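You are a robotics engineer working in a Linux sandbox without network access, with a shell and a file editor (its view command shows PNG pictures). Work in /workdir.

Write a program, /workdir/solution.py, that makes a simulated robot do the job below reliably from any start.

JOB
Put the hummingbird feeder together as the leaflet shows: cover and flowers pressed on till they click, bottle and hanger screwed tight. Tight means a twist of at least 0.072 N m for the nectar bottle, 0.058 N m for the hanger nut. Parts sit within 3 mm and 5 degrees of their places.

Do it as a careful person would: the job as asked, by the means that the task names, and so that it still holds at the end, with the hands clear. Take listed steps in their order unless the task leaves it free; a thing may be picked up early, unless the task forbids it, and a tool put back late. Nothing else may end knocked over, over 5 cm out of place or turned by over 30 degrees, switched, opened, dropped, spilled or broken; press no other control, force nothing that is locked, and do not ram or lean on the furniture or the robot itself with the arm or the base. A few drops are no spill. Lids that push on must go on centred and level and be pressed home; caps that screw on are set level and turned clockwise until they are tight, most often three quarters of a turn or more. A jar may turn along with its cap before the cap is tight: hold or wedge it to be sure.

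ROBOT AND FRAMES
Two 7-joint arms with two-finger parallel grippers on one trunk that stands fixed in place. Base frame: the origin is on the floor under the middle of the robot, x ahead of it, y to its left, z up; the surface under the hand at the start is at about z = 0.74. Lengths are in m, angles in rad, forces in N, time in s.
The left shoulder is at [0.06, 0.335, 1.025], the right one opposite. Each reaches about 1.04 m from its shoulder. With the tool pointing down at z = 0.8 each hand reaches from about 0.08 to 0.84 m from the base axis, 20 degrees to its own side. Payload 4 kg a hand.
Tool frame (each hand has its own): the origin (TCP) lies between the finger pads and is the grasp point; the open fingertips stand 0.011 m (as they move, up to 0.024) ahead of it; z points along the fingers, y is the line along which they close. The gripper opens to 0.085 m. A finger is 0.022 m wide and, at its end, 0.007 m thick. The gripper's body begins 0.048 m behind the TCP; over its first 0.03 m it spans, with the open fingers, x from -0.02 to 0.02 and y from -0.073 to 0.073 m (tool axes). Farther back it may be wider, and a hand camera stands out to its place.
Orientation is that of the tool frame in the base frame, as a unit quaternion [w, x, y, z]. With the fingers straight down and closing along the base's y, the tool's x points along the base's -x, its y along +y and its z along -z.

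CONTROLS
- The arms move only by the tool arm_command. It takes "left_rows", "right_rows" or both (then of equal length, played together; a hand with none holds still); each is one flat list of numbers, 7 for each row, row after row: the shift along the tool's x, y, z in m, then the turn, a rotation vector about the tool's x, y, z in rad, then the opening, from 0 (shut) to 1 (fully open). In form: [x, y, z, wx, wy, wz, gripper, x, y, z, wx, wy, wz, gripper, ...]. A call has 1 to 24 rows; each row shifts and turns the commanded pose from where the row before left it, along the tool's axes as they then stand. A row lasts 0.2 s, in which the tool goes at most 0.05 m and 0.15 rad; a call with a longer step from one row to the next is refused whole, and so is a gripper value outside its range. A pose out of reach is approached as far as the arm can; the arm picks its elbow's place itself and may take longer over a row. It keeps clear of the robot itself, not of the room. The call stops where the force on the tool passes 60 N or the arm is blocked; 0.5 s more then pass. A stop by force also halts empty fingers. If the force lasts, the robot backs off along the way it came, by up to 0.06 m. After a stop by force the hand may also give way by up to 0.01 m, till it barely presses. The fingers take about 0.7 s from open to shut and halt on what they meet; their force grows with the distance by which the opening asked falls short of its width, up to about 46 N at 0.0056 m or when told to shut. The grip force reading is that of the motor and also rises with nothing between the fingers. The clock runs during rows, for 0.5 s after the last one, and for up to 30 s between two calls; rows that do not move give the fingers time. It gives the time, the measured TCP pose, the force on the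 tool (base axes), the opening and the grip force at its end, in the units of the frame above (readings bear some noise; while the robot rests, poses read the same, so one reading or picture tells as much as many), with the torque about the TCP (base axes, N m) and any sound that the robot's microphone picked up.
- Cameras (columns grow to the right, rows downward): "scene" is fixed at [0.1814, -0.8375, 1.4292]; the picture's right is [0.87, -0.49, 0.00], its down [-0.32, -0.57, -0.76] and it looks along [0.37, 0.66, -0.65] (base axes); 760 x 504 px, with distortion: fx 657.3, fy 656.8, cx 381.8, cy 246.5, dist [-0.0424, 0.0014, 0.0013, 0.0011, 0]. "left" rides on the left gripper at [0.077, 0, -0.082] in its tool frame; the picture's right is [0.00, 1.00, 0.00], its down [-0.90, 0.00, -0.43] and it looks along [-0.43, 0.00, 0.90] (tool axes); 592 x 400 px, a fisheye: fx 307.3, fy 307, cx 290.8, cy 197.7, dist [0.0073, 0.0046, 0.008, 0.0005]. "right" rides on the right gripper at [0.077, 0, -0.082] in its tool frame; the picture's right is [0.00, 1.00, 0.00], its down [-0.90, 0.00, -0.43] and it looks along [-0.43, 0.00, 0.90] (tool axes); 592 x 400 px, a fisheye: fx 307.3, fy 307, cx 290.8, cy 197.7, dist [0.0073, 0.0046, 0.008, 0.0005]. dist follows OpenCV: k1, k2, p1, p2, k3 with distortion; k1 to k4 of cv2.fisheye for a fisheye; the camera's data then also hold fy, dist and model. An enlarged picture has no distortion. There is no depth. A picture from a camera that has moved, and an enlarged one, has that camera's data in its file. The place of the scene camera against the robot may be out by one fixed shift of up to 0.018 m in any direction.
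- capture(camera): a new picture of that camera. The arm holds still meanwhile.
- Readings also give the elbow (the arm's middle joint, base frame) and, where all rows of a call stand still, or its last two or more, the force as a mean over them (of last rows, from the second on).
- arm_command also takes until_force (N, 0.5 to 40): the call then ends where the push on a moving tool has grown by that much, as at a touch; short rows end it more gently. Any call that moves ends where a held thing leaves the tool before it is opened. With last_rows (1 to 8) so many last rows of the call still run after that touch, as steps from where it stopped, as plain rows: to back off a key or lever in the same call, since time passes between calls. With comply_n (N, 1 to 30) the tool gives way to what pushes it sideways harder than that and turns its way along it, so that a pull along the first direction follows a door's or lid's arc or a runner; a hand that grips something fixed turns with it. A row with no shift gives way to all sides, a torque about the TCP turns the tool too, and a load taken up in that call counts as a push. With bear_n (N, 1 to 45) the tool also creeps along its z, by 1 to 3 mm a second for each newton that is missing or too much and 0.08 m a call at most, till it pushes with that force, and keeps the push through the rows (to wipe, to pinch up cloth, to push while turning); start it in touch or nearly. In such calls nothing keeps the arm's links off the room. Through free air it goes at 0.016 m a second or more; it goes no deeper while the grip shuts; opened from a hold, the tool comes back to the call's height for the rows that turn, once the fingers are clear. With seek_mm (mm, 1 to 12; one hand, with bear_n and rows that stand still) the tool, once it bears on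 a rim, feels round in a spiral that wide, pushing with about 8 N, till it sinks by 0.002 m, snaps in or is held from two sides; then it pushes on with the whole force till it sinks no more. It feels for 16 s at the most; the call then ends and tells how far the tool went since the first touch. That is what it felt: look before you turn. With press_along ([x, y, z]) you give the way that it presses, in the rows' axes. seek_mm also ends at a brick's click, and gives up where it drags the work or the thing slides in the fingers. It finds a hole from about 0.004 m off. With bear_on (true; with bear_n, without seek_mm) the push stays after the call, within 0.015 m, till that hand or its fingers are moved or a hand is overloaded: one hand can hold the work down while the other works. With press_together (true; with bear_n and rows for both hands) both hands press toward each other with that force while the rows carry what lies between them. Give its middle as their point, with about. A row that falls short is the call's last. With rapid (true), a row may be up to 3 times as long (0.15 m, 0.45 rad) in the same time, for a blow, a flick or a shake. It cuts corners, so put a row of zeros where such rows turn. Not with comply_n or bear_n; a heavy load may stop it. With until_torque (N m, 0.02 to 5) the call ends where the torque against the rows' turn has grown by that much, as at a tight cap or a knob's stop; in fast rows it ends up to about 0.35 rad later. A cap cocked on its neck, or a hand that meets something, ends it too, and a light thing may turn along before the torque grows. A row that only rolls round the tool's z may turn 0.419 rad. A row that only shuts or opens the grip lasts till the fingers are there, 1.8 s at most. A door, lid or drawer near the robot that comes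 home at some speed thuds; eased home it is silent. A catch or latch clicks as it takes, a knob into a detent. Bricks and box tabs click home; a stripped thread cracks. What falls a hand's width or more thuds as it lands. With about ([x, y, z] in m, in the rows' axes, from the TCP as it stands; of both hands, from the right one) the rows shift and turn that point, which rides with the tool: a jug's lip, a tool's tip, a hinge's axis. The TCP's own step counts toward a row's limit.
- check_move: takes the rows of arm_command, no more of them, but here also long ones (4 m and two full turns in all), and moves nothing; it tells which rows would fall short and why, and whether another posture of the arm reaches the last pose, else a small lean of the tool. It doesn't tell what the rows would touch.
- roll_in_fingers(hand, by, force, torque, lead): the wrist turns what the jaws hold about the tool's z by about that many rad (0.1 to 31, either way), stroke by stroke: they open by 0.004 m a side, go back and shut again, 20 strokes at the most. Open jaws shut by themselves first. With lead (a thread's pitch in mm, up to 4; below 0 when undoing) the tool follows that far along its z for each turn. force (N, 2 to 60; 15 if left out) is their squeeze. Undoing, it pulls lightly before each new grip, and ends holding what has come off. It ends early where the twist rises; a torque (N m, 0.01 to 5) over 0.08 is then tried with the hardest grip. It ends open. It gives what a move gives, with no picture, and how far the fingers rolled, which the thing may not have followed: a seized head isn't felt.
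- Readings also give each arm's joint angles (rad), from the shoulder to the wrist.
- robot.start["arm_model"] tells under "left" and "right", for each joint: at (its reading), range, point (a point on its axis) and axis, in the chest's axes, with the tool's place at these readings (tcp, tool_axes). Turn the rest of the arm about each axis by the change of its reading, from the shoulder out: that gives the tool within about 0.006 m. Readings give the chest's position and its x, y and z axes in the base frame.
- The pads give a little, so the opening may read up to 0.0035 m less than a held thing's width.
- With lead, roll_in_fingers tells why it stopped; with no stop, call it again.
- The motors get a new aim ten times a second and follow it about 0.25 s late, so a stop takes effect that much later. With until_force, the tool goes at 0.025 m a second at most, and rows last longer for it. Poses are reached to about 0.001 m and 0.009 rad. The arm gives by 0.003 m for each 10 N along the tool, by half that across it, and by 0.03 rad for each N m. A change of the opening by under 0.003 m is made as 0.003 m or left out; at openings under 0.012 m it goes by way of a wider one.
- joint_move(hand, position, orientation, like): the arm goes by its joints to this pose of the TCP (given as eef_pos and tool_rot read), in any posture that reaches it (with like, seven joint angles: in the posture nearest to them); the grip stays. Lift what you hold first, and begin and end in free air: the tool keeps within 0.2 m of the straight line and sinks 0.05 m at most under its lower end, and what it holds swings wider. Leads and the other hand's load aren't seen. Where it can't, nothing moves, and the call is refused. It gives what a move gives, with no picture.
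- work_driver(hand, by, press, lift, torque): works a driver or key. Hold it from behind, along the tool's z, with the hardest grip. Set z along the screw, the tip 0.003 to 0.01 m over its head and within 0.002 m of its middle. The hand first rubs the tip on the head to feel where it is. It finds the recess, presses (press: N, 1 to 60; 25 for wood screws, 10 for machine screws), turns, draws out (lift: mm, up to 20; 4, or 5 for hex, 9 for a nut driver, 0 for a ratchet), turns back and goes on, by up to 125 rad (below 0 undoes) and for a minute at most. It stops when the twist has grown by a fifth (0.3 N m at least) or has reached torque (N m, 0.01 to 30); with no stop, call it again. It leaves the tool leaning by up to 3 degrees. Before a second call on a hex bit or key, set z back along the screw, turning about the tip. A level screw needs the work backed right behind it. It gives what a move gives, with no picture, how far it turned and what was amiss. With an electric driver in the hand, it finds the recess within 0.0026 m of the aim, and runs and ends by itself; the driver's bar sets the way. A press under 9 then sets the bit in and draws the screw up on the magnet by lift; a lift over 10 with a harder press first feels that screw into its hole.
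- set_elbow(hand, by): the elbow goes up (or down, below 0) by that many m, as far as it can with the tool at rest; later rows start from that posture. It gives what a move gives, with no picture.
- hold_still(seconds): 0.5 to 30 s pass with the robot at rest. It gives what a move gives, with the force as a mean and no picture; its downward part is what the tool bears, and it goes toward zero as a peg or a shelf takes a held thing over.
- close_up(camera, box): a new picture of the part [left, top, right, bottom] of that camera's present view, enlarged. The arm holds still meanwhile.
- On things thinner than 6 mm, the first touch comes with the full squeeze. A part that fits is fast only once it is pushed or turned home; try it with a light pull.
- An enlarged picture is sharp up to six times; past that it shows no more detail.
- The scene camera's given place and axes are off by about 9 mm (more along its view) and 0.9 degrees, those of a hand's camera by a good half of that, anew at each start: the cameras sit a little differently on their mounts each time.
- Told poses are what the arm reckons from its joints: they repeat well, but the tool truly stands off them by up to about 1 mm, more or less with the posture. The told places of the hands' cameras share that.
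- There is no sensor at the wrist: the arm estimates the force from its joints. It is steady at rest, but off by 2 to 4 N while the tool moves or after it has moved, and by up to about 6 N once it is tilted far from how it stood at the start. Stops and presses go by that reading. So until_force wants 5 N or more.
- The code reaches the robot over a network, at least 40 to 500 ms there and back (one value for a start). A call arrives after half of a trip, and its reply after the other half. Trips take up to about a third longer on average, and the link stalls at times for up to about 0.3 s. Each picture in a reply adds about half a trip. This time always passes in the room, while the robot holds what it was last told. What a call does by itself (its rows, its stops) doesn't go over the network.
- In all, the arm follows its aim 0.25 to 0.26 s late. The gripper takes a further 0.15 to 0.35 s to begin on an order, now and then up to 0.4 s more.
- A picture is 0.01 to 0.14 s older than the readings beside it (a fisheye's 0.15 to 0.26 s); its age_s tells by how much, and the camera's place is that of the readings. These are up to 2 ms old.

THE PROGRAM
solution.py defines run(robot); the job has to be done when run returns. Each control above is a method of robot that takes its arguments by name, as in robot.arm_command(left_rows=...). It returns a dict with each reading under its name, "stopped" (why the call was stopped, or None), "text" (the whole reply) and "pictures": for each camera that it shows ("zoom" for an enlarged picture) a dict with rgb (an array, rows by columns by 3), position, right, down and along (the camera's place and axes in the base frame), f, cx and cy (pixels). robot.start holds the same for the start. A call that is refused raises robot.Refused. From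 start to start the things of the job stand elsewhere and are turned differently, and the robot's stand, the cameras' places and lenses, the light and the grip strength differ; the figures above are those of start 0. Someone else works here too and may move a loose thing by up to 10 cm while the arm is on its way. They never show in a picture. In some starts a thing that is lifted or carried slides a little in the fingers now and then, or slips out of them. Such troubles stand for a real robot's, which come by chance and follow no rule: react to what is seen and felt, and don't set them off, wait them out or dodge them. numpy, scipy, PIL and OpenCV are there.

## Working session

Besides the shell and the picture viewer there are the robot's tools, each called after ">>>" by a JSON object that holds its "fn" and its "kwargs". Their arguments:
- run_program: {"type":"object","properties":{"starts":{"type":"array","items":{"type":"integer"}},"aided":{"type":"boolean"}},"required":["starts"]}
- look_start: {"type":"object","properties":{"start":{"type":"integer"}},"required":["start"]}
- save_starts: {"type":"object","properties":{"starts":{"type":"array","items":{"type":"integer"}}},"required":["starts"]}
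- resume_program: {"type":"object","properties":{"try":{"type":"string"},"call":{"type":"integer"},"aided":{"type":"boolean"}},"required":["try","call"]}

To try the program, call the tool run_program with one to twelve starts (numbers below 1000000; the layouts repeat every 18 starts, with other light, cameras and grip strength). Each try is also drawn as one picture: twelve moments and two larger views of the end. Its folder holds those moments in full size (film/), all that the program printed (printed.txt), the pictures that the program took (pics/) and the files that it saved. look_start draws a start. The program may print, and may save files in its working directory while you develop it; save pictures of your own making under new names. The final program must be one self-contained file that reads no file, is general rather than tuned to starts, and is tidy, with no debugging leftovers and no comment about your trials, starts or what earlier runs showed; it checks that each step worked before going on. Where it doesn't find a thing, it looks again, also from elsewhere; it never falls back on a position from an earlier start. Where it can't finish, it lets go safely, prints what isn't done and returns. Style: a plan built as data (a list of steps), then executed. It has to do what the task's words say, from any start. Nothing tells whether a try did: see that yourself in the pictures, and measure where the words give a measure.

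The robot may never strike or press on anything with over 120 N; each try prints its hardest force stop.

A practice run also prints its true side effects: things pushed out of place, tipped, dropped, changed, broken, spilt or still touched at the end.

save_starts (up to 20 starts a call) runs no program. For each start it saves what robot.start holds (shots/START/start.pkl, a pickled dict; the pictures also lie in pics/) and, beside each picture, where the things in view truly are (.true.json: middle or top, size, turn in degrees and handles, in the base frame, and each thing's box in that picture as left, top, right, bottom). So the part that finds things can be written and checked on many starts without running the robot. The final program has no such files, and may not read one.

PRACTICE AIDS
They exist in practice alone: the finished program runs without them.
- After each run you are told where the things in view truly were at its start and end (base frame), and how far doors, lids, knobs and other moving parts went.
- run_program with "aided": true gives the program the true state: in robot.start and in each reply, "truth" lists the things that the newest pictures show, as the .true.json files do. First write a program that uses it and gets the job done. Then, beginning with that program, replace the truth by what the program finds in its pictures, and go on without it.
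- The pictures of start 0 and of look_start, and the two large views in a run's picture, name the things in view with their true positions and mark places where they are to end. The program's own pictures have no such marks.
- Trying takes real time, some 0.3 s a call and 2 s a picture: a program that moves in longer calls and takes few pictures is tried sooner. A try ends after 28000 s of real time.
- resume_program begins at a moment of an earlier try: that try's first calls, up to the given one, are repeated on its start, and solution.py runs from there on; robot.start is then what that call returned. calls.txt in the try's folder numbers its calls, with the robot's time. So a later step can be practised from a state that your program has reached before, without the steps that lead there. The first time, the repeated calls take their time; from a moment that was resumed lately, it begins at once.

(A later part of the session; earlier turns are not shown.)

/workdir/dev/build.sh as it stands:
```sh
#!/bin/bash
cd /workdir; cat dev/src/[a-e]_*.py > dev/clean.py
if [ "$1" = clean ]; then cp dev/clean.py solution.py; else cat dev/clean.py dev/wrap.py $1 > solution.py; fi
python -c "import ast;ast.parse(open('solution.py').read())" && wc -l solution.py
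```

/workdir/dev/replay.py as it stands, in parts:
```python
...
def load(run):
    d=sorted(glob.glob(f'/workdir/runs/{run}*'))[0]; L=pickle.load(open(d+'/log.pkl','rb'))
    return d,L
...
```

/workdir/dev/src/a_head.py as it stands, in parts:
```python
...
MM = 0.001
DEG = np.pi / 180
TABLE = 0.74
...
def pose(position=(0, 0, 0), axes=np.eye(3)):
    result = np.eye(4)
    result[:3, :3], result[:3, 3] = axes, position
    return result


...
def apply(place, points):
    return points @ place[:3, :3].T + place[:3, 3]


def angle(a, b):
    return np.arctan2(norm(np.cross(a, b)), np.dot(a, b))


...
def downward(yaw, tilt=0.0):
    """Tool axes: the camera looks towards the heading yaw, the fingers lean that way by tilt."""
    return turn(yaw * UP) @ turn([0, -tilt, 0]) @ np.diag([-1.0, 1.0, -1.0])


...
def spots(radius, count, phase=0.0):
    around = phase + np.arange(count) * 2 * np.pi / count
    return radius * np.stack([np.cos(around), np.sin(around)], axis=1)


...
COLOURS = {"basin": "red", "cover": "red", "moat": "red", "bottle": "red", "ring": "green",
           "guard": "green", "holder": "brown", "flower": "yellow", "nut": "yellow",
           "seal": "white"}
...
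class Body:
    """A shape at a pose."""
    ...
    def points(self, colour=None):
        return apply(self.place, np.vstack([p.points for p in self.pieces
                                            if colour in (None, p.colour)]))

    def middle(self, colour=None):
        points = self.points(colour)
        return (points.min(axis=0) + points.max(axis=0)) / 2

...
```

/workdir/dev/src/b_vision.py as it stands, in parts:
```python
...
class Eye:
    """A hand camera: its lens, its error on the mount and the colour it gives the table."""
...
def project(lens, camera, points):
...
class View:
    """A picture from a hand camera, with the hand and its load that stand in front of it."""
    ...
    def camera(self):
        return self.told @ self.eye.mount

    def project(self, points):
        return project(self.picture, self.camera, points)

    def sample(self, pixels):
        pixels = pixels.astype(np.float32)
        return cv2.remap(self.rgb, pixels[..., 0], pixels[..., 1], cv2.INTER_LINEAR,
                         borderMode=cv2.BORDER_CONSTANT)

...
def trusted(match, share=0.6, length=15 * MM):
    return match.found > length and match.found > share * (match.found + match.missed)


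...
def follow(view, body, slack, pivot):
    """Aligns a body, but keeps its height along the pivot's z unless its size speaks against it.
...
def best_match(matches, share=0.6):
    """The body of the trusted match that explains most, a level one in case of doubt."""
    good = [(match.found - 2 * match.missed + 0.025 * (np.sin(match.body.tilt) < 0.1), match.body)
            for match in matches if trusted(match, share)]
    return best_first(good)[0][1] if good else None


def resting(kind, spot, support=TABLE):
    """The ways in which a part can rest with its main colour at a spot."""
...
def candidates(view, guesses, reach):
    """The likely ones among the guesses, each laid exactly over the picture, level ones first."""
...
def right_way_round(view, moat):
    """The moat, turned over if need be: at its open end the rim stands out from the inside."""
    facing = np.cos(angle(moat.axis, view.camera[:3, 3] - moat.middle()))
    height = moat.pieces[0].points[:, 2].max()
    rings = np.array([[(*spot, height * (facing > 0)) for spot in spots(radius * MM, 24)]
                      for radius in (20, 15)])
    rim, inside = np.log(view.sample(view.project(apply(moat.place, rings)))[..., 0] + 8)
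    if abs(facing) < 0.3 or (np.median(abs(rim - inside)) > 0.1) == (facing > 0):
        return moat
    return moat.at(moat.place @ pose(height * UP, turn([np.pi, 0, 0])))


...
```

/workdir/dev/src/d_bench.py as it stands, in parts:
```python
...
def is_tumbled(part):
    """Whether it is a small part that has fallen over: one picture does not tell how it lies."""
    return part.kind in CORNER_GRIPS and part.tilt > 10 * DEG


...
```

```bash
cd /workdir; cat dev/src/d_bench.py
```

```text
# ------------------------------------------------------------------------------ the bench

YAWS = np.arange(24) * 15 * DEG

# Places from which the left hand surveys the table, as x, y, yaw and tilt; the right hand
# takes their mirror images. The first shows the far side with the leaflet, the second the near
# side; the others serve when a part is still missing.
LOOK_OUTS = [(0.64, 0.27, 5, 18), (0.46, 0.30, 5, 0), (0.50, 0.16, 75, 0), (0.60, 0.36, 150, 0),
             (0.42, 0.10, 170, 0), (0.68, 0.12, 10, 15)]

# Views that calibrate a camera: the wrist's yaw, distance, slant and the aim beside the target.
CALIBRATION_VIEWS = [(-120, 0.32, 40, 0), (-90, 0.2, 25, 0.1), (-40, 0.18, 20, -0.09),
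                     (40, 0.34, 3, 0), (80, 0.18, 25, 0.09), (120, 0.2, 28, -0.09)]

# A way to do something: the arm travels to the stage and goes on through the poses.
Option = namedtuple("Option", "cost arm stage poses detail", defaults=[(), None])


def vantage(point, yaw, distance, slant):
    """The tool pose whose camera sees the point from that far and that slant from above."""
    axes = downward(yaw, max(0.0, slant - 28 * DEG))
    camera = point + distance * (np.cos(slant) * UP - np.sin(slant) * heading(yaw))
    return pose(camera - axes @ CAMERA[:3, 3], axes)


def holding(load, yaw, foot, up=None):
    """The tool pose that stands the load upright (or with its direction up) at that point."""
    axes = downward(yaw)
    axes = turn(swing(axes @ (load.axis if up is None else up), UP)) @ axes
    return pose(foot - axes @ load.position, axes)


def stroke(tool, axis, count):
    """Poses along a clockwise half turn about the vertical through a point."""
    return [turned_about(axis, -by * UP) @ tool for by in np.linspace(0, np.pi, count)]


def gripping(point, axes, grip, past):
    """The tool pose whose closed fingertips stand so many mm past a point."""
    return backed(pose(point, axes), fingertip(grip.width * MM) - past * MM)


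def grasps(part, grip, tight):
    """The tool poses for a grip on a part, with their costs; in a tight spot shallow ones too."""
    sideways = grip.floor is None
    if sideways:
        slants = range(60, 121, 6) if part.kind == "bottle" else range(78, 121, 6)
    elif is_tumbled(part):
        slants = range(-180, 180, 9)
    else:
        slants = range(-24, 25, 6)
    spins = {"nut": (90, 270) if sideways else (0, 180),
             "ring": [30 + 60 * k + d for k in range(6) for d in (-12, 0, 12)]}
    for spin, slant in itertools.product(spins.get(part.kind, range(0, 360, 15)), slants):
        frame = part.place @ pose(axes=turn(spin * DEG * UP))
        axes = frame[:3, :3] @ turn([0, slant * DEG, 0]) @ downward(0)
        tilt, askew = angle(axes[:, 2], -UP), abs(slant - 90 * sideways) * DEG
        if tilt > 56 * DEG or abs(axes[2, 1]) > 0.3:
            continue
        past = grip.past
        if not sideways and askew < 25 * DEG:
            past = min(past, (grip.height - grip.floor - 11 * np.sin(askew)) / np.cos(askew))
        for rim, short in itertools.product({grip.rim, -grip.rim}, (0, 2, 4) if tight else (0,)):
            point = apply(frame, np.array([0, rim, grip.height]) * MM)
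            tool = gripping(point, axes, grip, past - short)
            cost = 2 * askew + 0.5 * tilt + 2 * abs(axes[2, 1]) + 0.2 * short
            yield cost, tool
            if sideways:
                yield cost + 1.5, tool @ pose(axes=turn(np.pi * UP))


def corner_grasps(part, grip):
    """Slanting tool poses that take a part on its face with the fingertips' lower corners."""
    corner = apply(part.place, grip.height * MM * UP)
    for yaw, tilt in itertools.product(YAWS, (-54, -45, 45, 38)):
        axes = downward(yaw, tilt * DEG)
        tips = corner + 11 * MM * axes[:, 0] * np.sign(axes[2, 0])
        yield (54 + tilt) * DEG / 3, gripping(tips, axes, grip, 0)


def rough_grasps(part):
    """Tool poses that take a part across any of its sides, with their costs and its width (mm)."""
    points, middle = part.points(), part.middle()
    for yaw, tilt in itertools.product(YAWS, np.arange(-45, 46, 15) * DEG):
        axes = downward(yaw, tilt)
        level = max(part.bottom + (2 + 11 * np.sin(abs(tilt))) * MM, middle[2] - 0.012)
        tips = middle + axes[:, 2] * (level - middle[2]) / axes[2, 2]
        local = (points - tips) @ axes
        across = local[(abs(local[:, 0]) < 11 * MM) & (local[:, 2] < 0), 1]
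        if len(across) > 2:
            tips, width = tips + axes[:, 1] * (across.max() + across.min()) / 2, np.ptp(across)
            yield (abs(tilt) + angle(part.axis, -axes[:, 2]),
                   backed(pose(tips, axes), fingertip(width)), width / MM)


def ways_to_hold(part, anyhow):
    """Grips on a part, the proper ones first, with the opening, poses and room for each."""
    if is_tumbled(part) and part.tilt > 150 * DEG:
        grip = CORNER_GRIPS[part.kind]
        yield grip, grip.opening, corner_grasps(part, grip), 0.008
    grip = grip_for(part)
    yield grip, grip.opening, grasps(part, grip, False), 0.008
    yield grip, (grip.opening + grip.width + 2) / 2, grasps(part, grip, True), 0.004
    rough = list(rough_grasps(part)) if anyhow else []
    for width in range(10, 80, 5):
        tools = [(cost, tool) for cost, tool, across in rough if width - 5 < across <= width]
        yield Grip(width - 2.5, width + 8, play=np.inf), width + 8, tools, 0.004


class Bench:
    """The things on the table as last seen, and the two arms that handle them."""

    def __init__(self, robot):
        self.link = Link(robot)
        self.arms = [Arm(self.link, name) for name in ("left", "right")]
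        self.things, self.charts = [], []
        self.area = np.zeros((0, 1, 2), np.float32)

    def other(self, arm):
        return self.arms[arm is self.arms[0]]

    def all_of(self, kind):
        return [body for body in self.things if body.kind == kind]

    def missing(self, wanted):
        return wanted - Counter(body.kind for body in self.things)

    def inside(self, spot):
        """How far a spot lies inside the area over which things have been seen to stand."""
        return cv2.pointPolygonTest(self.area, tuple(map(float, spot[:2])), True)

    def replace(self, old, new):
        self.things[self.things.index(old)] = new
        return new

    def columns(self, arm=None, without=()):
        """What stands in the way of an arm."""
        bodies = [body for body in self.things if body not in without]
        if arm and self.other(arm).load:
            bodies.append(Body("hand", self.other(arm).tool, hand_shape(self.other(arm).width)))
        return np.vstack([np.zeros((0, 4))] + [body.columns() for body in bodies])

    # Getting about

    def travel(self, arm, goal):
        for path in routes(arm, goal, self.columns(arm)):
            if arm.can_reach(path):
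                return arm.move(*path)
        raise NoWay(f"the {arm.name} arm finds no way")

    def detours(self, arm):
        """Spots over the table by which a load can be taken round the feeder."""
        if not arm.load or arm.grip.rim:
            return []
        around = [feeder.position + (0.115 + arm.load.radius) * heading(yaw)
                  for feeder in self.all_of("basin") for yaw in YAWS[::2]]
        return [spot for spot in around if self.inside(spot) > 0]

    def park(self, arm):
        """Takes an arm home. Where no straight way is open, it swings there from high up."""
        if difference(arm.tool, arm.home)[0] > 0.02:
            try:
                self.travel(arm, arm.home)
            except NoWay:
                arm.move(shifted(arm.aim, max(0, 1.12 - arm.aim[2, 3]) * UP))
                if not arm.swing_home():
                    raise

    def approach(self, options, points, without=(), room=0.008, opening=None):
        """Takes the best option that leaves the points room and is in reach, up to its stage."""
        obstacles = {arm: self.columns(arm, without) for arm in self.arms}
        ranked = []
        for option in options:
            arm, poses = option.arm, [option.stage, *option.poses]
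            strain = max(map(arm.strain, poses))
            if strain >= 1:
                continue
            clouds = [apply(tool, points) for tool in poses]
            gap = min(clearance(cloud, obstacles[arm]) for cloud in clouds)
            if gap > room / 8 and min(cloud[:, 2].min() for cloud in clouds) > TABLE - MM / 2:
                effort = (0.3 * difference(arm.aim, option.stage)[0]
                          + 0.06 * abs(arm.posture(arm.aim)[1] - arm.posture(option.stage)[1]))
                ranked.append((option.cost + strain + 2 * ramp(gap, room, 0) + effort, option))
        refused = {arm: [] for arm in self.arms}
        for _, option in sorted(ranked, key=lambda entry: entry[0]):
            arm, stage = option.arm, option.stage
            if len(refused[arm]) > 12 or any(difference(stage, tool)[1] < 12 * DEG
                                             for tool in refused[arm]):
                continue
            if not self.other(arm).load:
                self.park(self.other(arm))
            path = next(routes(arm, stage, self.columns(arm), opening, self.detours(arm)))
            if arm.can_reach(path, option.poses):
                arm.opening = opening or arm.opening
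                arm.move(*path)
                return option
            refused[arm].append(stage)
        raise NoWay("no free way within reach")

    # Looking

    def look_out(self, arm, number):
        """Maps the table from one of the look-outs."""
        x, y, yaw, tilt = LOOK_OUTS[number]
        if number >= 2:
            self.park(self.other(arm))
        arm.opening = FULL_OPENING
        self.travel(arm, pose((x, y * arm.side, 1.06), downward(yaw * arm.side * DEG, tilt * DEG)))
        chart = TableMap(arm.capture())
        if number < 2:
            arm.eye.wood = chart.wood()
        return chart

    def survey(self, wanted, kept):
        """Finds the wanted things anew. Gives each with the picture that it was found in."""
        self.things = self.all_of("leaflet") + kept
        far = {arm: self.look_out(arm, 0) for arm in self.arms}
        leaflets = find_leaflet([chart.view for chart in far.values()])
        self.things = (leaflets or self.all_of("leaflet")) + kept
        sightings, self.charts = {}, []
        for number, arm in itertools.product(range(len(LOOK_OUTS)), self.arms):
            if number < 2 or self.missing(wanted):
                self.charts.append(self.look_out(arm, number) if number else far[arm])
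                sightings.update(self.scan(arm, self.charts[-1], wanted))
        standing = self.columns()[:, None, :2].astype(np.float32)
        if len(standing):
            self.area = cv2.convexHull(np.vstack([self.area, standing]))
        return sightings

    def scan(self, arm, chart, wanted):
        """Looks closely at each patch of colour that no known thing accounts for."""
        cut = cv2.dilate(chart.hidden.astype(np.uint8), np.ones((3, 3))) > 0
        for colour in dict.fromkeys(COLOURS.values()):
            tried = chart.hidden | chart.covered(self.all_of("leaflet"), 4)
            while True:
                kinds = [kind for kind in self.missing(wanted) if COLOURS[kind] == colour]
                known = [body for body in self.things if body.kind != "leaflet"
                         and (colour, body.kind) != ("white", "flower")]
                patches = chart.patches(colour, tried | chart.covered(known, 3))
                if not (kinds and patches):
                    break
                found = None if (patches[0] & cut).any() else self.examine(arm, patches[0], kinds)
                if found:
                    self.things.append(found[0])
                    yield found
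                else:
                    tried = tried | patches[0]

    def examine(self, arm, patch, kinds):
        """Which of these parts makes a patch of colour, and the picture that shows it."""
        spot = GRID[patch].mean(axis=0)
        size = norm(GRID[patch] - spot, axis=1).max()
        if size > 3 * max(Body(kind, np.eye(4)).radius for kind in kinds):
            return None
        view = arm.zoom(GRID[patch], 0.1 if "bottle" in kinds and size < 0.06 else 0.03)
        guesses = [guess for kind in kinds for guess in resting(kind, spot)]
        body = best_match(candidates(view, guesses, max(0.03, 0.6 * size)))
        if body is None or is_tumbled(body) or has_twin(body, self.things) or any(
                norm((body.middle() - other.position)[:2]) < 0.6 * other.radius
                for other in self.all_of("basin") + self.all_of("holder")):
            return None
        return body, view

    def showing(self, colour):
        """What the known things show of a colour."""
        shown = [body.only(lambda p: p.colour in (colour, "glass") or p.tag == "leaflet")
                 for body in self.things]
        return [body for body in shown if body.pieces]

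    def leads(self, kind):
        """Spots where the survey saw a part's colour on or among other things, likeliest first."""
        colour, seen = COLOURS[kind], []
        for chart in self.charts:
            for patch in chart.patches(colour, chart.hidden | chart.covered(self.showing(colour), 3)):
                spot = GRID[patch].mean(axis=0)
                size = norm(GRID[patch] - spot, axis=1).max()
                if size < 4 * Body(kind, np.eye(4)).radius and self.inside(spot) > -0.12:
                    seen.append((patch.sum(), spot))
        leads = []
        for _, spot in best_first((sum(area for area, other in seen if norm(other - spot) < 0.03), spot)
                                  for _, spot in seen):
            if all(norm(spot - other) > 0.05 for other in leads):
                leads.append(spot)
        return leads[:3]

    def look_from(self, point, distances, slants, arms, cost=lambda yaw: 0):
        """Takes a camera to where it sees a point from such a distance and slant."""
        options = [Option(cost(yaw) + rank / 10, arm, vantage(point, yaw, distance, slant * DEG))
                   for rank, (distance, slant) in enumerate(itertools.product(distances, slants))
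                   for yaw in YAWS for arm in arms]
        return self.approach(options, hand_points(FULL_OPENING), (), 0.04, FULL_OPENING).arm

    def search(self, kind, spot, reach, hints=()):
        """Looks from two sides for a part that may lie any way, also on other things."""
        margin = reach + Body(kind, np.eye(4)).size
        spot, distances = spot + 0.01 * UP, (0.2 + margin, 0.28 + margin)
        arm = self.look_from(spot, distances, (22, 12, 32), self.arms)
        views, first = [arm.zoom(spot[None], margin)], ahead_of(arm.tool)
        self.look_from(spot, distances, (22, 12, 32), [arm],
                       lambda yaw: 2 * max(-0.5, heading(yaw) @ first))
        views.append(arm.zoom(spot[None], margin))
        body = recognise_astray(views, kind, spot, reach, self.showing(COLOURS[kind]), hints)
        if body:
            self.things.append(body)
        return body

    def calibrate(self, arm):
        """Finds how the camera sits on its mount from pictures of a large part from all round."""
        large = [body for body in self.things if body.kind in ("basin", "ring", "cover")]
        if not large:
            raise Setback("none of the large parts is to be seen")
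        target = min(large, key=lambda body: norm((body.position - arm.shoulder)[:2])
                     - 0.08 * (body.kind == "basin"))
        level = pose([*target.position[:2], TABLE],
                     turn(swing(target.axis, UP)) @ target.place[:3, :3])
        target, views = self.replace(target, target.at(level)), []
        _, yaw, off_middle = arm.posture(pose(target.position, downward(0)))
        for twist, distance, slant, beside in CALIBRATION_VIEWS:
            options = []
            for turned, more, steeper, share in itertools.product((-20, 0, 20), (0, 0.06),
                                                                  (-15, 0, 15), (1, 0.5, 0)):
                way = yaw - off_middle + (twist + turned) * arm.side * DEG
                point = target.middle() + share * beside * heading(way + np.pi / 2)
                cost = abs(turned) / 40 + more * 4 + abs(steeper) / 20 + 2 * (1 - share)
                options.append(Option(cost, arm, vantage(point, way, distance + more,
                                                         (slant + steeper) * DEG)))
            self.approach(options, arm.points(), room=0.04)
            views.append(arm.zoom(target.points(), 0.015))
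        match = align(views, target, (8, 8, 0.3, 0.1, 0.1, 5 if target.kind in PERIODS else 0.01),
                      reaches=(12, 5, 2.5, 1.2, 0.8), mount_slack=(5, 5, 5, 0.6, 0.6, 0.6))
        if not trusted(match, 0.7):
            arm.eye.mount = np.eye(4)
            raise Setback(f"the {arm.name} camera's pictures do not agree")
        arm.eye.calibrated = True
        self.replace(target, match.body)

    def locate(self, arm, part):
        """Measures a part from just over it."""
        view, matches = arm.zoom(part.points(), 0.02), []
        if part.bottom < TABLE + 3 * MM and not is_tumbled(part):
            matches = candidates(view, resting(part.kind, part.middle(COLOURS[part.kind])), 0.02)
        if not any(trusted(match, 0.8) for match in matches):
            matches.append(follow(view, part, (4, 4, 4, 3, 3, 4), pose(part.middle(), downward(0))))
        seen = best_match(matches, 0.45)
        if seen is None:
            raise Setback(f"the {part.kind} is no longer where it was")
        return self.replace(part, right_way_round(view, seen) if part.kind == "moat" else seen)

    # Handling

    def reach_for(self, part, arms, to_screw, anyhow):
        """Takes one of the arms, which come with a cost each, to just before a grip on the part."""
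        for grip, opening, tools, room in ways_to_hold(part, anyhow):
            options = [Option(cost + arms[arm], arm, backed(tool, 0.06),
                              [backed(tool, 0.025), *stroke(tool, part.position, 1 + 4 * to_screw)],
                              grip) for cost, tool in tools for arm in arms]
            with suppress(NoWay):
                return self.approach(options, hand_points(opening * MM, grip.width * MM), [part],
                                     room, opening * MM)
        raise NoWay(f"no hand can get at the {part.kind}")

    def pick(self, part, preferred=(), to_screw=False, anyhow=False):
        """Closes a free hand on the part; with anyhow, by any free side if it is hemmed in."""
        if is_tumbled(part):
            self.things.remove(part)
            part = self.search(part.kind, part.middle(), 0.025, [part])
            if part is None:
                raise Setback("a part that has fallen over is not to be made out")
        arms = {arm: 0 if arm in preferred else 1 for arm in self.arms if not arm.load}
        arm = self.reach_for(part, arms, to_screw, anyhow).arm
        part = self.locate(arm, part)
        choice = self.reach_for(part, {arm: 0}, to_screw, anyhow)
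        grip, grasp = choice.detail, choice.poses[1]
        arm.move(grasp, until_force=10)
        if difference(arm.tool, grasp)[0] > 2.5 * MM:
            raise Setback(f"the fingers met something on their way to the {part.kind}")
        arm.close(grip, part.kind)
        self.things.remove(part)
        arm.load, arm.grip = part.at(inv(arm.tool) @ part.place), grip
        if grip.shut:
            arm.load = arm.load.squashed((arm.width + 0.5 * MM) / (2 * part.radius))
        return arm

    def draw_out(self, arm):
        """Slides the load out from under anything that overhangs it."""
        points, columns = arm.held.points() + 3 * MM * UP, self.columns(arm)
        if clearance(points, columns[columns[:, 3] > points[:, 2].max()]) < 1.5 * MM:
            shift = max(map(heading, YAWS), key=lambda way: clearance(points + 0.02 * way, columns))
            if clearance(points + 0.02 * shift, columns) > 1.5 * MM:
                raised = shifted(arm.aim, 3 * MM * UP)
                arm.move(raised, shifted(raised, 0.02 * shift), pace=0.005)

    def release(self, arm, distance=0.05):
        """Opens the fingers and draws them back. Gives the part as it was held last."""
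        part, arm.load = Body(arm.load.kind, arm.held.place), None
        arm.set_opening(arm.grip.opening * MM)
        arm.move(backed(arm.aim, distance))
        return part

    def open_spots(self, without=()):
        """Spots well inside the area that the things span, with the room round each."""
        cells = GRID[::5, ::5].reshape(-1, 3) * [1, 1, 0] + TABLE * UP
        columns = self.columns(without=without)
        return [(cell, gaps(cell[None], columns)[0].min()) for cell in cells
                if self.inside(cell) > 0.045]

    def free_places(self, part, takers):
        """Places near a part where it can lie free and one of these arms gets at it."""
        here, size = part.middle(), part.size
        scored = []
        for cell, room in self.open_spots():
            if room > size + 0.012 and any(arm.serves(cell, 0.68) for arm in takers):
                room = min([room] + [norm(cell - basin.position) - SITE_RADIUS
                                     for basin in self.all_of("basin")])
                scored.append((-norm(cell - here) - 3 * max(0, size + 0.05 - room), cell))
        return [cell for _, cell in best_first(scored)[:160:8]]

    def put_down(self, arm, places):
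        """Sets the load on the table, as nearly upright as the hand can."""
        load, points = arm.load, arm.points(arm.grip.opening * MM)
        slant = angle(load.axis, -UP)
        rests = np.array(RESTS.get(load.kind, (0,))) * DEG
        tilt = min(rests[abs(slant - rests) < 55 * DEG], default=slant)
        up = turn(swing(load.axis, -UP) * tilt / max(slant, 1e-9)) @ load.axis
        options = []
        for (rank, place), yaw in itertools.product(enumerate(places), YAWS):
            tool = holding(load, yaw, place, up)
            set_down = load.at(tool @ load.place)
            lowest = min(set_down.bottom, apply(tool, points)[:, 2].min())
            tool = shifted(tool, [*(place - set_down.middle())[:2], TABLE - lowest])
            options.append(Option(rank / 20, arm, shifted(tool, 0.025 * UP),
                                  [tool, backed(tool, 0.05)]))
        self.approach(options, points, room=0.02)
        return self.lower(arm)

    def lower(self, arm):
        """Lowers the load straight down and lets go of it where it touches."""
        arm.move(shifted(arm.aim, (TABLE - 8 * MM - arm.held.bottom) * UP), until_force=5, pace=0.004)
        self.things.append(self.release(arm))
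        return self.things[-1]

    def hand_over(self, giver, feeder):
        """Holds the load upright over free table for the other hand to take from above."""
        taker, load = self.other(giver), giver.load
        top = TOP_GRIPS[load.kind].height * MM + 0.08
        options = []
        for x, y, height in itertools.product(np.arange(0.38, 0.64, 0.06), np.arange(-0.2, 0.3, 0.1),
                                              (0.87, 0.92, 1.0)):
            foot = np.array([x, y * giver.side, height - giver.grip.height * MM])
            waiting = pose(foot + top * UP, downward(taker.side * 163 * DEG))
            if norm((foot - feeder.position)[:2]) > 0.17 and taker.strain(waiting) < 0.7:
                tools = [holding(load, yaw, foot) for yaw in YAWS]
                options += [Option(6 * height + taker.strain(waiting), giver, tool,
                                   [backed(tool, 0.1)]) for tool in tools
                            if angle(tool[:3, 2] * [1, 1, 0], heading(-giver.side * 60 * DEG)) < 32 * DEG]
        self.approach(options, giver.points(FULL_OPENING), room=0.04)
        standing = list(self.things)
        try:
            self.things.append(giver.held)
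            self.pick(self.things[-1])
        finally:
            self.things = standing
        self.release(giver, 0.1)
        self.park(giver)
        return taker


def is_tumbled(part):
    """Whether it is a small part that has fallen over: one picture does not tell how it lies."""
    return part.kind in CORNER_GRIPS and part.tilt > 10 * DEG


def grip_for(part):
    lying = part.tilt > 45 * DEG and part.kind in SIDE_GRIPS
    return (SIDE_GRIPS if lying else TOP_GRIPS)[part.kind]
```

```bash
cd /workdir; cat dev/src/e_job.py; cat dev/state.py; cat /tmp/c.py; cat /tmp/four.py
```

```text
# -------------------------------------------------------------------------------- the job

class Job:
    """Works through the plan. The basin grows into the feeder as parts are joined to it."""

    def __init__(self, robot):
        self.bench = Bench(robot)
        self.steps = list(PLAN)

    @property
    def feeder(self):
        if not self.bench.all_of("basin"):
            raise Setback("the basin is not to be seen")
        return self.bench.all_of("basin")[0]

    def work(self):
        setbacks, surveyed = 0, False
        while self.steps and setbacks < ATTEMPTS:
            step = self.steps[0]
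            try:
                if not surveyed:
                    self.take_stock(step)
                    surveyed = True
                getattr(self, step.action)(step)
                self.steps.pop(0)
                setbacks = self.bench.link.clicks = 0
            except Setback as setback:
                print(f"{step.kind}: {setback}")
                setbacks, surveyed = setbacks + 1, False

    def clear_hands(self):
        """Sets down what the hands hold and takes them home."""
        bench = self.bench
        for arm in sorted(bench.arms, key=lambda arm: -arm.tool[2, 3]):
            if arm.load:
                with suppress(Setback):
                    bench.put_down(arm, bench.free_places(arm.held, [arm]))
            if arm.load:
                bench.lower(arm)
            elif arm.opening < arm.width + MM:
                arm.set_opening(min(arm.width + 0.012, FULL_OPENING))
            bench.park(arm)

    def take_stock(self, step):
        """Finds all that is still needed; the first time, the cameras are calibrated as well."""
        bench = self.bench
        if bench.things:
            self.clear_hands()
        for arm in bench.arms:
            arm.swing_home()
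        wanted = Counter([later.kind for later in self.steps if later.seat] + ["basin", "holder"])
        sightings = bench.survey(wanted, [self.find_feeder()] if step.seat else [])
        for arm in bench.arms:
            if not arm.eye.calibrated:
                bench.calibrate(arm)
                for body, view in sightings.items():
                    if view.eye is arm.eye and body in bench.things:
                        guesses = resting(body.kind, body.middle(COLOURS[body.kind]))
                        bench.replace(body, best_match(candidates(view, guesses, 0.015)) or body)
        del wanted["holder"]
        for kind in bench.missing(wanted):
            if kind == step.kind and step.seat:
                hints = [Body(kind, pose(self.seat_point(seat, step.seat)))
                         for seat in self.seats(step)]
                bench.search(kind, self.seat_point((0, 0), step.seat), 0.075, hints)
            for spot in bench.leads(kind):
                if kind in bench.missing(wanted):
                    bench.search(kind, spot, 0.04)

    def find_feeder(self):
        """Finds the partly built feeder again, where it stood or else near that place."""
        bench, feeder = self.bench, self.feeder
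        for slants in ((20, 10), (40, 30)):
            arm = bench.look_from(feeder.position, (0.42, 0.5), slants, bench.arms)
            view = arm.zoom(feeder.points(), 0.11)
            seen = best_match([settle(view, best_spin(view, best_spin(view, feeder, 0.11), 0.02)),
                               settle(view, feeder)], 0.3)
            if seen:
                return bench.replace(feeder, seen)
        raise Setback("the feeder is not to be seen")

    def site(self, step):
        """Shifts the basin if the ring has no room round it or no hand works over it at ease."""
        bench, basin = self.bench, self.feeder
        rings = bench.all_of("ring")

        def merit(spot, room):
            reach = min(norm((spot - arm.shoulder)[:2]) for arm in bench.arms)
            gap = min([room - 0.088] + [norm(spot - ring.position) - 0.154 for ring in rings])
            return -norm(spot - basin.position) - 3 * max(0, reach - 0.625) - 20 * max(0, 0.006 - gap)

        others = bench.columns(without=[basin, *rings])
        present = merit(basin.position, gaps(basin.position[None], others)[0].min(initial=1))
        scored = [(merit(spot, room), spot) for spot, room in bench.open_spots([basin, *rings])]
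        better = [spot for score, spot in best_first(scored)[:6] if score > present + 0.01]
        if better:
            arm = bench.pick(basin)
            bench.locate(arm, bench.put_down(arm, better))

    def make_room(self, step):
        """Moves away the bottle or the nut if the feeder would grow up too close to it."""
        bench, site = self.bench, self.feeder.position
        for part in [body for body in bench.things if body.kind in SIDE_GRIPS]:
            if norm((part.points() - site)[:, :2], axis=1).min() < SITE_RADIUS:
                arm = bench.pick(part, anyhow=True)
                bench.put_down(arm, bench.free_places(arm.held, bench.arms))

    def rest(self, step):
        """Lets a part down to where it rests by its own weight."""
        part, seat = self.in_seat(step)
        if part:
            return self.join(part, seat, step)
        arm, seat = self.bring(step)
        self.inspect(arm, self.bench.release(arm), seat, step)

    def snap(self, step):
        """Presses a part in, harder and harder, till it has clicked."""
        bench = self.bench
        part, seat = self.in_seat(step)
        if part and bench.link.clicks > 0:
            return self.join(part, seat, step)
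        arm, seat = (bench.pick(part), seat) if part else self.bring(step)
        try:
            for force in (12, 18, 26, 35, 45):
                if bench.link.clicks < 1:
                    arm.press(force)
            if arm.reading("contact_force")[2] > 5:
                arm.press(2)
        finally:
            part = arm.load and bench.release(arm)
        if bench.link.clicks < 1:
            raise Setback(f"the {step.kind} does not click")
        self.inspect(arm, part, seat, step)

    def tamp(self, step):
        """Drops the seal into the collar, pushes it down with the fingertips and feels it there."""
        bench, seat = self.bench, (0, 0)
        if any(norm(part.position - self.seat_point(seat, step.seat)) > 0.024
               for part in bench.all_of(step.kind)):
            bench.release(self.bring(step)[0], 0.025)
        over = self.seat_point(seat, step.clear + 15) + fingertip(TAMPING) * UP
        arm = bench.approach([Option(0, arm, pose(over, downward(yaw)))
                              for arm in bench.arms for yaw in YAWS],
                             hand_points(TAMPING), opening=TAMPING).arm
        arm.centre(over)
        top = arm.aim
        arm.move(shifted(top, (step.seat - step.clear - 10) * MM * UP), until_force=6, pace=0.005)
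        arm.press(12)
        thickness = arm.tool[2, 3] - fingertip(TAMPING) - self.seat_point(seat, step.seat)[2]
        arm.press(2)
        arm.move(top)
        seal = Body(step.kind, np.eye(4))
        if abs(thickness - seal.points()[:, 2].max()) > 2.5 * MM:
            raise Setback(f"the {step.kind} is not felt in its place")
        bench.things = [body for body in bench.things if body.kind != step.kind]
        self.join(seal, seat, step)

    def screw(self, step):
        """Sets a part on its thread and turns it tight."""
        bench = self.bench
        part, seat = self.in_seat(step, 2.5)
        if part:
            height = min((part.position[2] - TABLE) / MM, step.entered - 3)
            part = bench.replace(part, self.seated(part, seat, height))
        arm, seat = (bench.pick(part, to_screw=True), seat) if part else self.bring(step)
        try:
            self.tighten(arm, step)
        finally:
            part = arm.load and bench.release(arm)
        self.inspect(arm, part, seat, step)

    def in_seat(self, step, leeway=1):
        """A part that a setback has left in a seat, and that seat; else None for both."""
        for part, seat in itertools.product(self.bench.all_of(step.kind), self.seats(step)):
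            offset = part.position - self.seat_point(seat, step.entered - 3)
            if max(norm(offset[:2]), offset[2]) < leeway * 4 * MM and part.tilt < leeway * 8 * DEG:
                return part, seat
        return None, None

    def bring(self, step):
        """Takes the nearest part to a seat. Gives the arm, which still holds it, and the seat.

        A part that is not held properly and upright, or not by a hand that reaches the seat, is
        passed to the other hand or set down in the open and taken anew.
        """
        bench, site = self.bench, self.feeder.position
        workers = [arm for arm in bench.arms if arm.serves(site)] or [
            min(bench.arms, key=lambda arm: norm(site - arm.shoulder))]
        helpers = [bench.other(arm) for arm in workers]
        if not bench.all_of(step.kind):
            raise Setback(f"no {step.kind} is to be seen")
        part = min(bench.all_of(step.kind), key=lambda body: norm(body.position - site))
        for _ in range(5):
            sideways = grip_for(part) in SIDE_GRIPS.values()
            arm = bench.pick(part, helpers if sideways else workers, anyhow=True)
            bench.draw_out(arm)
            with suppress(NoWay):
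                if arm.grip in SIDE_GRIPS.values():
                    arm = bench.hand_over(arm, self.feeder)
                if arm.grip is TOP_GRIPS[step.kind] and angle(arm.load.axis, -UP) < 26 * DEG:
                    return arm, self.insert(arm, step)
            part = bench.put_down(arm, bench.free_places(arm.held, workers))
        raise Setback(f"the {step.kind} cannot be brought to its seat")

    def seats(self, step):
        return self.feeder.centres("hole") if step.kind == "flower" else [(0, 0)]

    def seat_point(self, seat, height):
        point = apply(self.feeder.place, np.array([*seat, 0]))
        return np.array([*point[:2], TABLE + height * MM])

    @staticmethod
    def height(arm):
        """The height of the load's foot over the table, in mm."""
        return (arm.held.position[2] - TABLE) / MM

    def correct_height(self, arm, height):
        place = shifted(arm.held.place, (height - self.height(arm)) * MM * UP)
        arm.load = arm.load.at(inv(arm.tool) @ place)

    def insert(self, arm, step):
        """Lowers the load onto its seat till it touches. Gives the seat."""
        bench, screwed = self.bench, step.action == "screw"
        lowest = step.clear + 3 if step.action == "tamp" else step.seat
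        options = []
        for seat, yaw in itertools.product(self.seats(step), YAWS):
            stage = holding(arm.load, yaw, self.seat_point(seat, step.clear + 25))
            point = self.seat_point(seat, lowest)
            poses = stroke(holding(arm.load, yaw, point), point, 5 if screwed else 1)
            options.append(Option(0, arm, shifted(stage, step.aside * MM * heading(yaw)),
                                  poses + [backed(poses[-1], 0.05)], (seat, yaw)))
        hand = hand_points(arm.grip.opening * MM, arm.grip.width * MM)
        choice = bench.approach(options, hand, room=0.004)
        seat, yaw = choice.detail
        for feel in (screwed, True):
            self.measure(arm, step)
            over = self.seat_point(seat, step.clear + 5)
            arm.move(holding(arm.load, yaw, over + 0.02 * UP), holding(arm.load, yaw, over),
                     pace=0.02)
            arm.centre(over)
            arm.move(shifted(arm.aim, (step.seat - step.clear - 10) * MM * UP), until_force=6,
                     pace=0.005)
            if feel and self.height(arm) > step.entered and bench.link.clicks < 1:
                arm.seek()
            if self.height(arm) < step.entered:
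                return seat
            if screwed or bench.link.clicks > 0:
                # The part has slid in the fingers and may be fast: it would lift the feeder.
                self.correct_height(arm, step.entered - 3)
                return seat
            if abs(self.height(arm) - step.clear) < 5:
                self.correct_height(arm, step.clear)
            arm.move(shifted(arm.aim, (choice.stage - arm.aim)[2, 3] * UP))
            arm.move(choice.stage)
        raise Setback(f"the {step.kind} does not go in")

    def measure(self, arm, step):
        """Measures the load in the fingers and the feeder under it in one picture."""
        feeder = self.feeder
        guide = feeder.only(lambda piece: piece.tag in step.guide)
        view, held = arm.zoom(np.vstack([arm.held.points(), guide.points()]), 0.01), arm.held
        pivot = backed(view.tool, arm.grip.past * MM - fingertip(arm.width))
        held = best_match([follow(view, held, (4, 1, 4, 1, 3, 8), pivot)], 0.45)
        if held is None:
            raise Setback(f"the {step.kind} is not seen in the fingers as it was taken")
        arm.load = held.at(inv(view.tool) @ held.place)
        view.screens.append(held)
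        rough = align([view], feeder, (5, 5, 0.1, 0.02, 0.02, 8), feeder.place,
                      (*step.guide, "cover", "flower"), (9, 6, 4, 2.5)).body
        match = align([view], rough, (2, 2, 0.1, 0.02, 0.02, 2), rough.place, step.guide,
                      (4, 2, 1, 0.8))
        if not trusted(match, 0.5):
            raise Setback("the feeder is no longer where it was")
        self.bench.replace(feeder, match.body)

    def tighten(self, arm, step):
        """Turns by half turns, bearing down on the feeder, till two in a row show the twist."""
        axis, first = arm.held.position, ahead_of(arm.aim)
        down = max(step.seat + 2.5, self.height(arm) - 0.5 * (step.entered - 2 - step.seat))
        push, twists = 10, [0]
        for _ in range(16):
            before = self.height(arm)
            arm.move(*stroke(arm.aim, axis, 24)[1:], bear_n=push)
            twists.append(arm.twist())
            part, height = arm.held, self.height(arm)
            arm.press(1)
            if min(twists[-2:]) > 1.2 * step.twist:
                if height < down:
                    return
                break
            if before - height < 0.25 or twists[-1] > step.twist:
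                push = min(push + 2, 16)
            arm.set_opening(arm.grip.opening * MM)
            part = part.at(shifted(part.place, (axis - part.position) * [1, 1, 0]))
            tool = gripping(part.position + arm.grip.height * MM * UP,
                            downward(np.arctan2(first[1], first[0])), arm.grip, arm.grip.past)
            arm.move(*stroke(tool, axis, 24)[::-1])
            arm.close(arm.grip, step.kind)
            arm.load = part.at(inv(arm.tool) @ part.place)
        raise Setback(f"the {step.kind} does not screw down")

    def inspect(self, arm, part, seat, step):
        """Checks in a picture that the part that was let go sits in its place, and joins it.

        Screwing drags the feeder along, so then it is the part that tells where the feeder is.
        """
        screwed = step.action == "screw"
        if screwed:
            self.centre_feeder_on(part)
        seated = self.seated(part, seat, step.seat)
        view = arm.zoom(seated.points(), 0.012)
        match = align([view], seated.joined(self.feeder, "behind"), (4, 4, 0.1, 0.1, 0.1, 5),
                      seated.place, {piece.tag for piece in part.pieces}, (8, 5, 2.5, 1.2, 0.8))
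        offset = norm(match.body.position - seated.position)
        if not trusted(match, 0.3) or offset > (12 if screwed else 6) * MM:
            raise Setback(f"the {step.kind} is not in its place")
        if screwed:
            self.centre_feeder_on(match.body)
        self.join(part.at(match.body.place), seat, step)

    def centre_feeder_on(self, part):
        shift = (part.position - self.feeder.position) * [1, 1, 0]
        self.bench.replace(self.feeder, self.feeder.at(shifted(self.feeder.place, shift)))

    def seated(self, part, seat, height):
        return part.at(pose(self.seat_point(seat, height),
                            turn(swing(part.axis, UP)) @ part.place[:3, :3]))

    def join(self, part, seat, step):
        if part in self.bench.things:
            self.bench.things.remove(part)
        self.bench.replace(self.feeder, self.feeder.joined(self.seated(part, seat, step.seat)))


def run(robot):
    job = Job(robot)
    job.work()
    try:
        job.clear_hands()
    except Setback as setback:
        print(f"while clearing the hands: {setback}")
    if job.steps:
        print("Not done:", ", ".join(step.kind for step in job.steps))
    else:
        print("The feeder is together.")
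"""python dev/state.py RUN STEPS_LEFT -> /tmp/state.py, prints the call to resume from"""
exec(open('/workdir/dev/replay.py').read().split("if __name__")[0])
import base64,zlib
run,left=sys.argv[1],int(sys.argv[2])
def hook(G,rp):
    J=G['Job']
    def wrapm(name):
        f=getattr(J,name)
        def g(self,step):
            if len(self.steps)<=left:
                b=self.bench
                S=dict(left=left,area=b.area,things=[(t.kind,t.place,None if t.pieces is G['SHAPES'].get(t.kind) else [tuple(p) for p in t.pieces]) for t in b.things],
                       eyes={a.name:({k:v for k,v in a.eye.lens.items() if k!='rgb'},a.eye.lens['rgb'].shape,a.eye.mount,a.eye.wood) for a in b.arms})
                pickle.dump(S,open('/tmp/state.pkl','wb'))
                blob=base64.b64encode(zlib.compress(pickle.dumps(S))).decode()
                open('/tmp/state.py','w').write('''
import base64 as _b,zlib as _z,pickle as _p
_S=_p.loads(_z.decompress(_b.b64decode("%s")))
_ji=Job.__init__
def _init(self,robot):
    robot.start=dict(robot.start); robot.start['pictures']={n:dict(e[0],rgb=np.zeros(e[1],np.uint8)) for n,e in _S['eyes'].items()}
    _ji(self,robot); b=self.bench; self.steps=self.steps[-_S['left']:]; b.area=_S['area']
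    b.things=[Body(k,p,q and [Piece(*x) for x in q]) for k,p,q in _S['things']]
    for a in b.arms: a.eye.mount,a.eye.wood,a.eye.calibrated=*_S['eyes'][a.name][2:],True; a.opening=a.width
Job.__init__=_init
'''%blob)
                i=rp.i
                while 'left_eef_pos' not in rp_L[i][2]: i-=1
                raise End(f'resume at call {i} (now {rp.i})')
            return f(self,step)
        setattr(J,name,g)
    global rp_L; rp_L=rp.L
    for n in ('site','make_room','rest','snap','tamp','screw'): wrapm(n)
replay(run,verbose=0,hook=hook)
exec(open('/workdir/dev/replay.py').read().split("if __name__")[0])
G=code('',True); globals().update({k:v for k,v in G.items() if k[0]!='_' and k not in('load','code','calls','show')})
def items(kind,whos):
    for f in sorted(glob.glob('/tmp/h/*.pkl')):
        for d in pickle.load(open(f,'rb')):
            if d['kind']==kind and d['who'] in whos:
                p=dict(d['picture']); p['rgb']=cv2.imdecode(p['rgb'],1)
                eye=Eye(p); eye.mount=d['mount']; eye.wood=d['wood']; eye.calibrated=True
                yield d,View(p,eye,d['width']),Body(kind,d['place'],d['pieces'] and [Piece(*q) for q in d['pieces']])
def err(d,b):
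    T=[t for t in d['truth'] or [] if KIND.get(t['name'])==b.kind]; c=apply(b.place,np.array([0,0,CZ[b.kind]/1000]))
    return np.round((c-min(T,key=lambda t:norm(t['centre']-c))['centre'])*1e3,1) if T else None
ATTEMPTS=4
```

```bash
cd /workdir; dev/build.sh /tmp/four.py; cat > /tmp/rw.py <<'EOF'
exec(open('/tmp/c.py').read())
import collections
def stat(view,moat):
    facing = np.cos(angle(moat.axis, view.camera[:3, 3] - moat.middle()))
    height = moat.pieces[0].points[:, 2].max()
    rings = np.array([[(*spot, height * (facing > 0)) for spot in spots(radius * MM, 24)] for radius in (20, 15)])
    rim, inside = np.log(view.sample(view.project(apply(moat.place, rings)))[..., 0] + 8)
    return facing,np.median(abs(rim-inside)),np.median(rim-inside)
for f in sorted(glob.glob('/tmp/h/*.pkl')):
  for d in pickle.load(open(f,'rb')):
    if d['kind']=='moat' and d['who'] in('locate',):
        p=dict(d['picture']); p['rgb']=cv2.imdecode(p['rgb'],1)
        eye=Eye(p); eye.mount=d['mount']; eye.wood=d['wood']; eye.calibrated=True
        view=View(p,eye,d['width']); part=Body('moat',d['place'])
        matches=[]
        if part.bottom < TABLE + 3 * MM and not is_tumbled(part):
            matches = candidates(view, resting(part.kind, part.middle(COLOURS[part.kind])), 0.02)
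        if not any(trusted(match, 0.8) for match in matches):
            matches.append(follow(view, part, (4, 4, 4, 3, 3, 4), pose(part.middle(), downward(0))))
        seen = best_match(matches, 0.45)
        if seen is None: print(f[7:],d.get('call'),'none'); continue
        print(f[7:],d.get('call'),'tilt %.0f'%(seen.tilt/DEG),np.round(stat(view,seen),2),'->%.0f'%(right_way_round(view,seen).tilt/DEG))
EOF
python /tmp/rw.py; python - <<'EOF'
import pickle
d=pickle.load(open('/tmp/h/045_start304.pkl','rb'))
print(d[0].keys()); print([(x.get('call'),x['who']) for x in d if x['kind']=='moat'])
EOF
```

```text
1958 solution.py
029_start10.pkl None tilt 0 [0.9  1.19 1.19] ->0
029_start5.pkl None tilt 0 [0.91 1.12 1.12] ->0
029_start6.pkl None tilt 0 [0.9  1.18 1.18] ->0
034_start1.pkl None tilt 0 [0.91 1.35 1.35] ->0
034_start3.pkl None tilt 0 [0.99 1.05 1.05] ->0
034_start4.pkl None tilt 0 [0.9  1.05 1.05] ->0
034_start9.pkl None tilt 0 [0.9 1.1 1.1] ->0
034_start9.pkl None tilt 0 [0.9  0.99 0.99] ->0
035_start11.pkl None tilt 0 [0.91 1.07 1.07] ->0
035_start12.pkl None tilt 0 [0.89 1.15 1.15] ->0
035_start13.pkl None tilt 0 [0.94 1.03 1.03] ->0
035_start8.pkl None tilt 0 [0.91 1.42 1.42] ->0
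036_start14.pkl None tilt 0 [0.9 1.4 1.4] ->0
036_start15.pkl None tilt 0 [0.89 1.17 1.17] ->0
036_start16.pkl None tilt 0 [0.9  1.18 1.18] ->0
036_start17.pkl None tilt 0 [0.89 0.95 0.95] ->0
045_start304.pkl None tilt 0 [0.9  1.23 1.23] ->0
045_start304.pkl None tilt 89 [ 0.06  0.04 -0.  ] ->89
045_start304.pkl None tilt 90 [ 0.02  0.03 -0.03] ->90
045_start304.pkl None none
045_start304.pkl None tilt 0 [ 0.9   0.01 -0.01] ->180
dict_keys(['run', 'n', 'who', 'kind', 'mount', 'wood', 'place', 'pieces', 'slack', 'pivot', 'tags', 'hand', 'truth', 'picture', 'width'])
[(None, 'examine'), (None, 'take_stock'), (None, 'locate'), (None, 'examine'), (None, 'examine'), (None, 'examine'), (None, 'examine'), (None, 'locate'), (None, 'examine'), (None, 'examine'), (None, 'examine'), (None, 'examine'), (None, 'locate'), (None, 'locate'), (None, 'examine'), (None, 'locate')]
```

```bash
cd /workdir; sed -i 's/(np.median(abs(rim - inside)) > 0.1) == (facing > 0)/(np.median(rim - inside) > 0.3) == (facing > 0)/' dev/src/b_vision.py; dev/build.sh /tmp/four.py; python dev/state.py runs/045_start304 2 2>&1 | tail -3; ls runs | tail -12; grep -n "" runs/045_start304/printed.txt | tail -15; sed -n 405,425p runs/045_start304/calls.txt | cut -c1-150
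```

```text
1958 solution.py
  File "<string>", line 44, in replay
  File "<string>", line 7, in load
IndexError: list index out of range
043_start214
043_start223
043_start237
044_start223
045_start300
045_start301
045_start302
045_start303
045_start304
045_start305
045_start306
045_start307
1:moat: the part slipped out of the fingers
2:moat: no free way within reach
3:moat: the moat is no longer where it was
4:moat: the part slipped out of the fingers
5:Not done: moat, nut
6:calls 691 time 1149.3
405 688.3 s check_move
406 693.0 s arm_command
407 693.3 s check_move
408 697.3 s arm_command
409 698.8 s hold_still
410 699.2 s close_up
411 699.9 s check_move
412 701.9 s arm_command
413 705.1 s arm_command
414 707.3 s arm_command
415 707.9 s check_move
416 710.3 s arm_command
417 711.8 s arm_command
418 713.2 s arm_command
419 713.6 s check_move
420 717.5 s arm_command
421 721.7 s joint_move
422 723.0 s joint_move
423 723.4 s check_move
424 728.4 s arm_command
425 729.9 s hold_still
```

```bash
cd /workdir; sed -n 1,50p dev/replay.py | cut -c1-200; python dev/state.py 045_start304 2 2>&1 | tail -3
```

```text
"""usage: exec this; then rp=Replay(run_dir); the run's own code is loaded unless new=True"""
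import sys,pickle,time,json,glob,copy
import numpy as np, cv2
np.set_printoptions(precision=4, suppress=True, linewidth=160)
class End(BaseException): pass
def load(run):
    d=sorted(glob.glob(f'/workdir/runs/{run}*'))[0]; L=pickle.load(open(d+'/log.pkl','rb'))
    return d,L
def unpack(r):
    q=dict(r); q['pictures']={c:{k:(cv2.imdecode(v,1) if k=='rgb' and v.ndim<3 else v) for k,v in p.items()} for c,p in r.get('pictures',{}).items()}; return q
class Replay:
    class Refused(Exception): pass
    def __init__(s,L,loose=False): s.L=L; s.i=0; s.start=L[0][2]; s.last=s.start; s.loose=loose
    def __getattr__(s,name):
        def f(**kw):
            if s.i+1>=len(s.L): raise End('log ends')
            n,k,r=s.L[s.i+1]
            if n!=name:
                raise End(f'diverged at {s.i+1}: {name} vs {n}')
            s.i+=1
            if isinstance(r,str): raise s.Refused(r)
            s.last=unpack(r); return s.last
        return f
def code(d,new=False):
    src=open('/workdir/dev/clean.py' if new else d+'/solution.py').read().split('# DEV WRAPPER')[0]
    G={}; exec(compile(src,'/workdir/dev/clean.py' if new else d+'/solution.py','exec'),G); return G
KIND={'feeder basin':'basin','perch ring':'ring','bottle seal':'seal','rain guard':'guard','ant moat':'moat','basin cover':'cover','feeder flower':'flower','hanger nut':'nut','nectar bottle':'bottle',
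CZ={'basin':14,'ring':7.3,'seal':4,'guard':17,'moat':9.8,'cover':15.8,'flower':11.2,'nut':19.7,'bottle':82,'holder':9}
def sheet(ims,cols=4,size=340,out='/tmp/m.png'):
    L=[]
    for im in ims:
        c=np.zeros((592,592,3),np.uint8); c[:im.shape[0],:im.shape[1]]=im[:592,:592]; L.append(cv2.resize(c,(size,size),interpolation=cv2.INTER_AREA)[...,::-1])
    L+=[L[0]*0]*(-len(L)%cols)
    cv2.imwrite(out,np.vstack([np.hstack(L[i:i+cols]) for i in range(0,len(L),cols)]))
def overlay(G,view,body,tags=None,im=None):
    im=view.picture['rgb'].copy() if im is None else im
    try: pts,n,c=G["outline"](view,body,tags)[:3]
    except Exception: return im
    if len(pts):
        px=view.project(pts); off,seen=G['find_edges'](view,px,n,c,3)
        for p,s in zip(px,seen): cv2.circle(im,tuple(np.round(p*16).astype(int)),20,(0,255,255) if s else (255,0,255),-1,cv2.LINE_AA,shift=4)
    return im
def replay(run,new=False,verbose=1,hook=None):
    d,L=load(run); G=code(d,new); rp=Replay(L); ims={}; ev=[]
    al=G['align']
    def align(views,body,slack,pivot=None,tags=None,*a,**k):
        m=al(views,body,slack,pivot,tags,*a,**k); b=m.body; who=sys._getframe(1).f_code.co_name
        k_=1
        while who in('settle','candidates','follow','recognise_astray','<listcomp>'): k_+=1; who=sys._getframe(k_).f_code.co_name
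        n=getattr(views[-1],'n',rp.i); err=None; tt=''
resume at call 403 (now 404)
```

```bash
cd /workdir; cat /tmp/four.py >> /tmp/state.py; echo >> /tmp/state.py; dev/build.sh /tmp/state.py; sed -n 632,650p runs/045_start304/calls.txt | cut -c1-150; sed -n 684,692p runs/045_start304/calls.txt
```

```text
1969 solution.py
632 1053.4 s check_move
633 1054.7 s arm_command
634 1058.0 s arm_command
635 1059.7 s arm_command
636 1061.1 s check_move
637 1066.7 s arm_command
638 1068.1 s arm_command
639 1069.8 s arm_command
640 1071.2 s arm_command
641 1072.5 s arm_command
642 1073.2 s check_move
643 1077.5 s arm_command
644 1079.1 s hold_still
645 1079.5 s close_up
646 1080.7 s arm_command
647 1082.8 s arm_command
648 1083.2 s check_move
649 1086.0 s arm_command
650 1088.5 s joint_move
684 1137.4 s arm_command
685 1139.6 s arm_command
686 1140.2 s check_move
687 1143.0 s arm_command
688 1144.0 s arm_command
689 1145.5 s arm_command
690 1145.8 s check_move
691 1149.3 s arm_command
```

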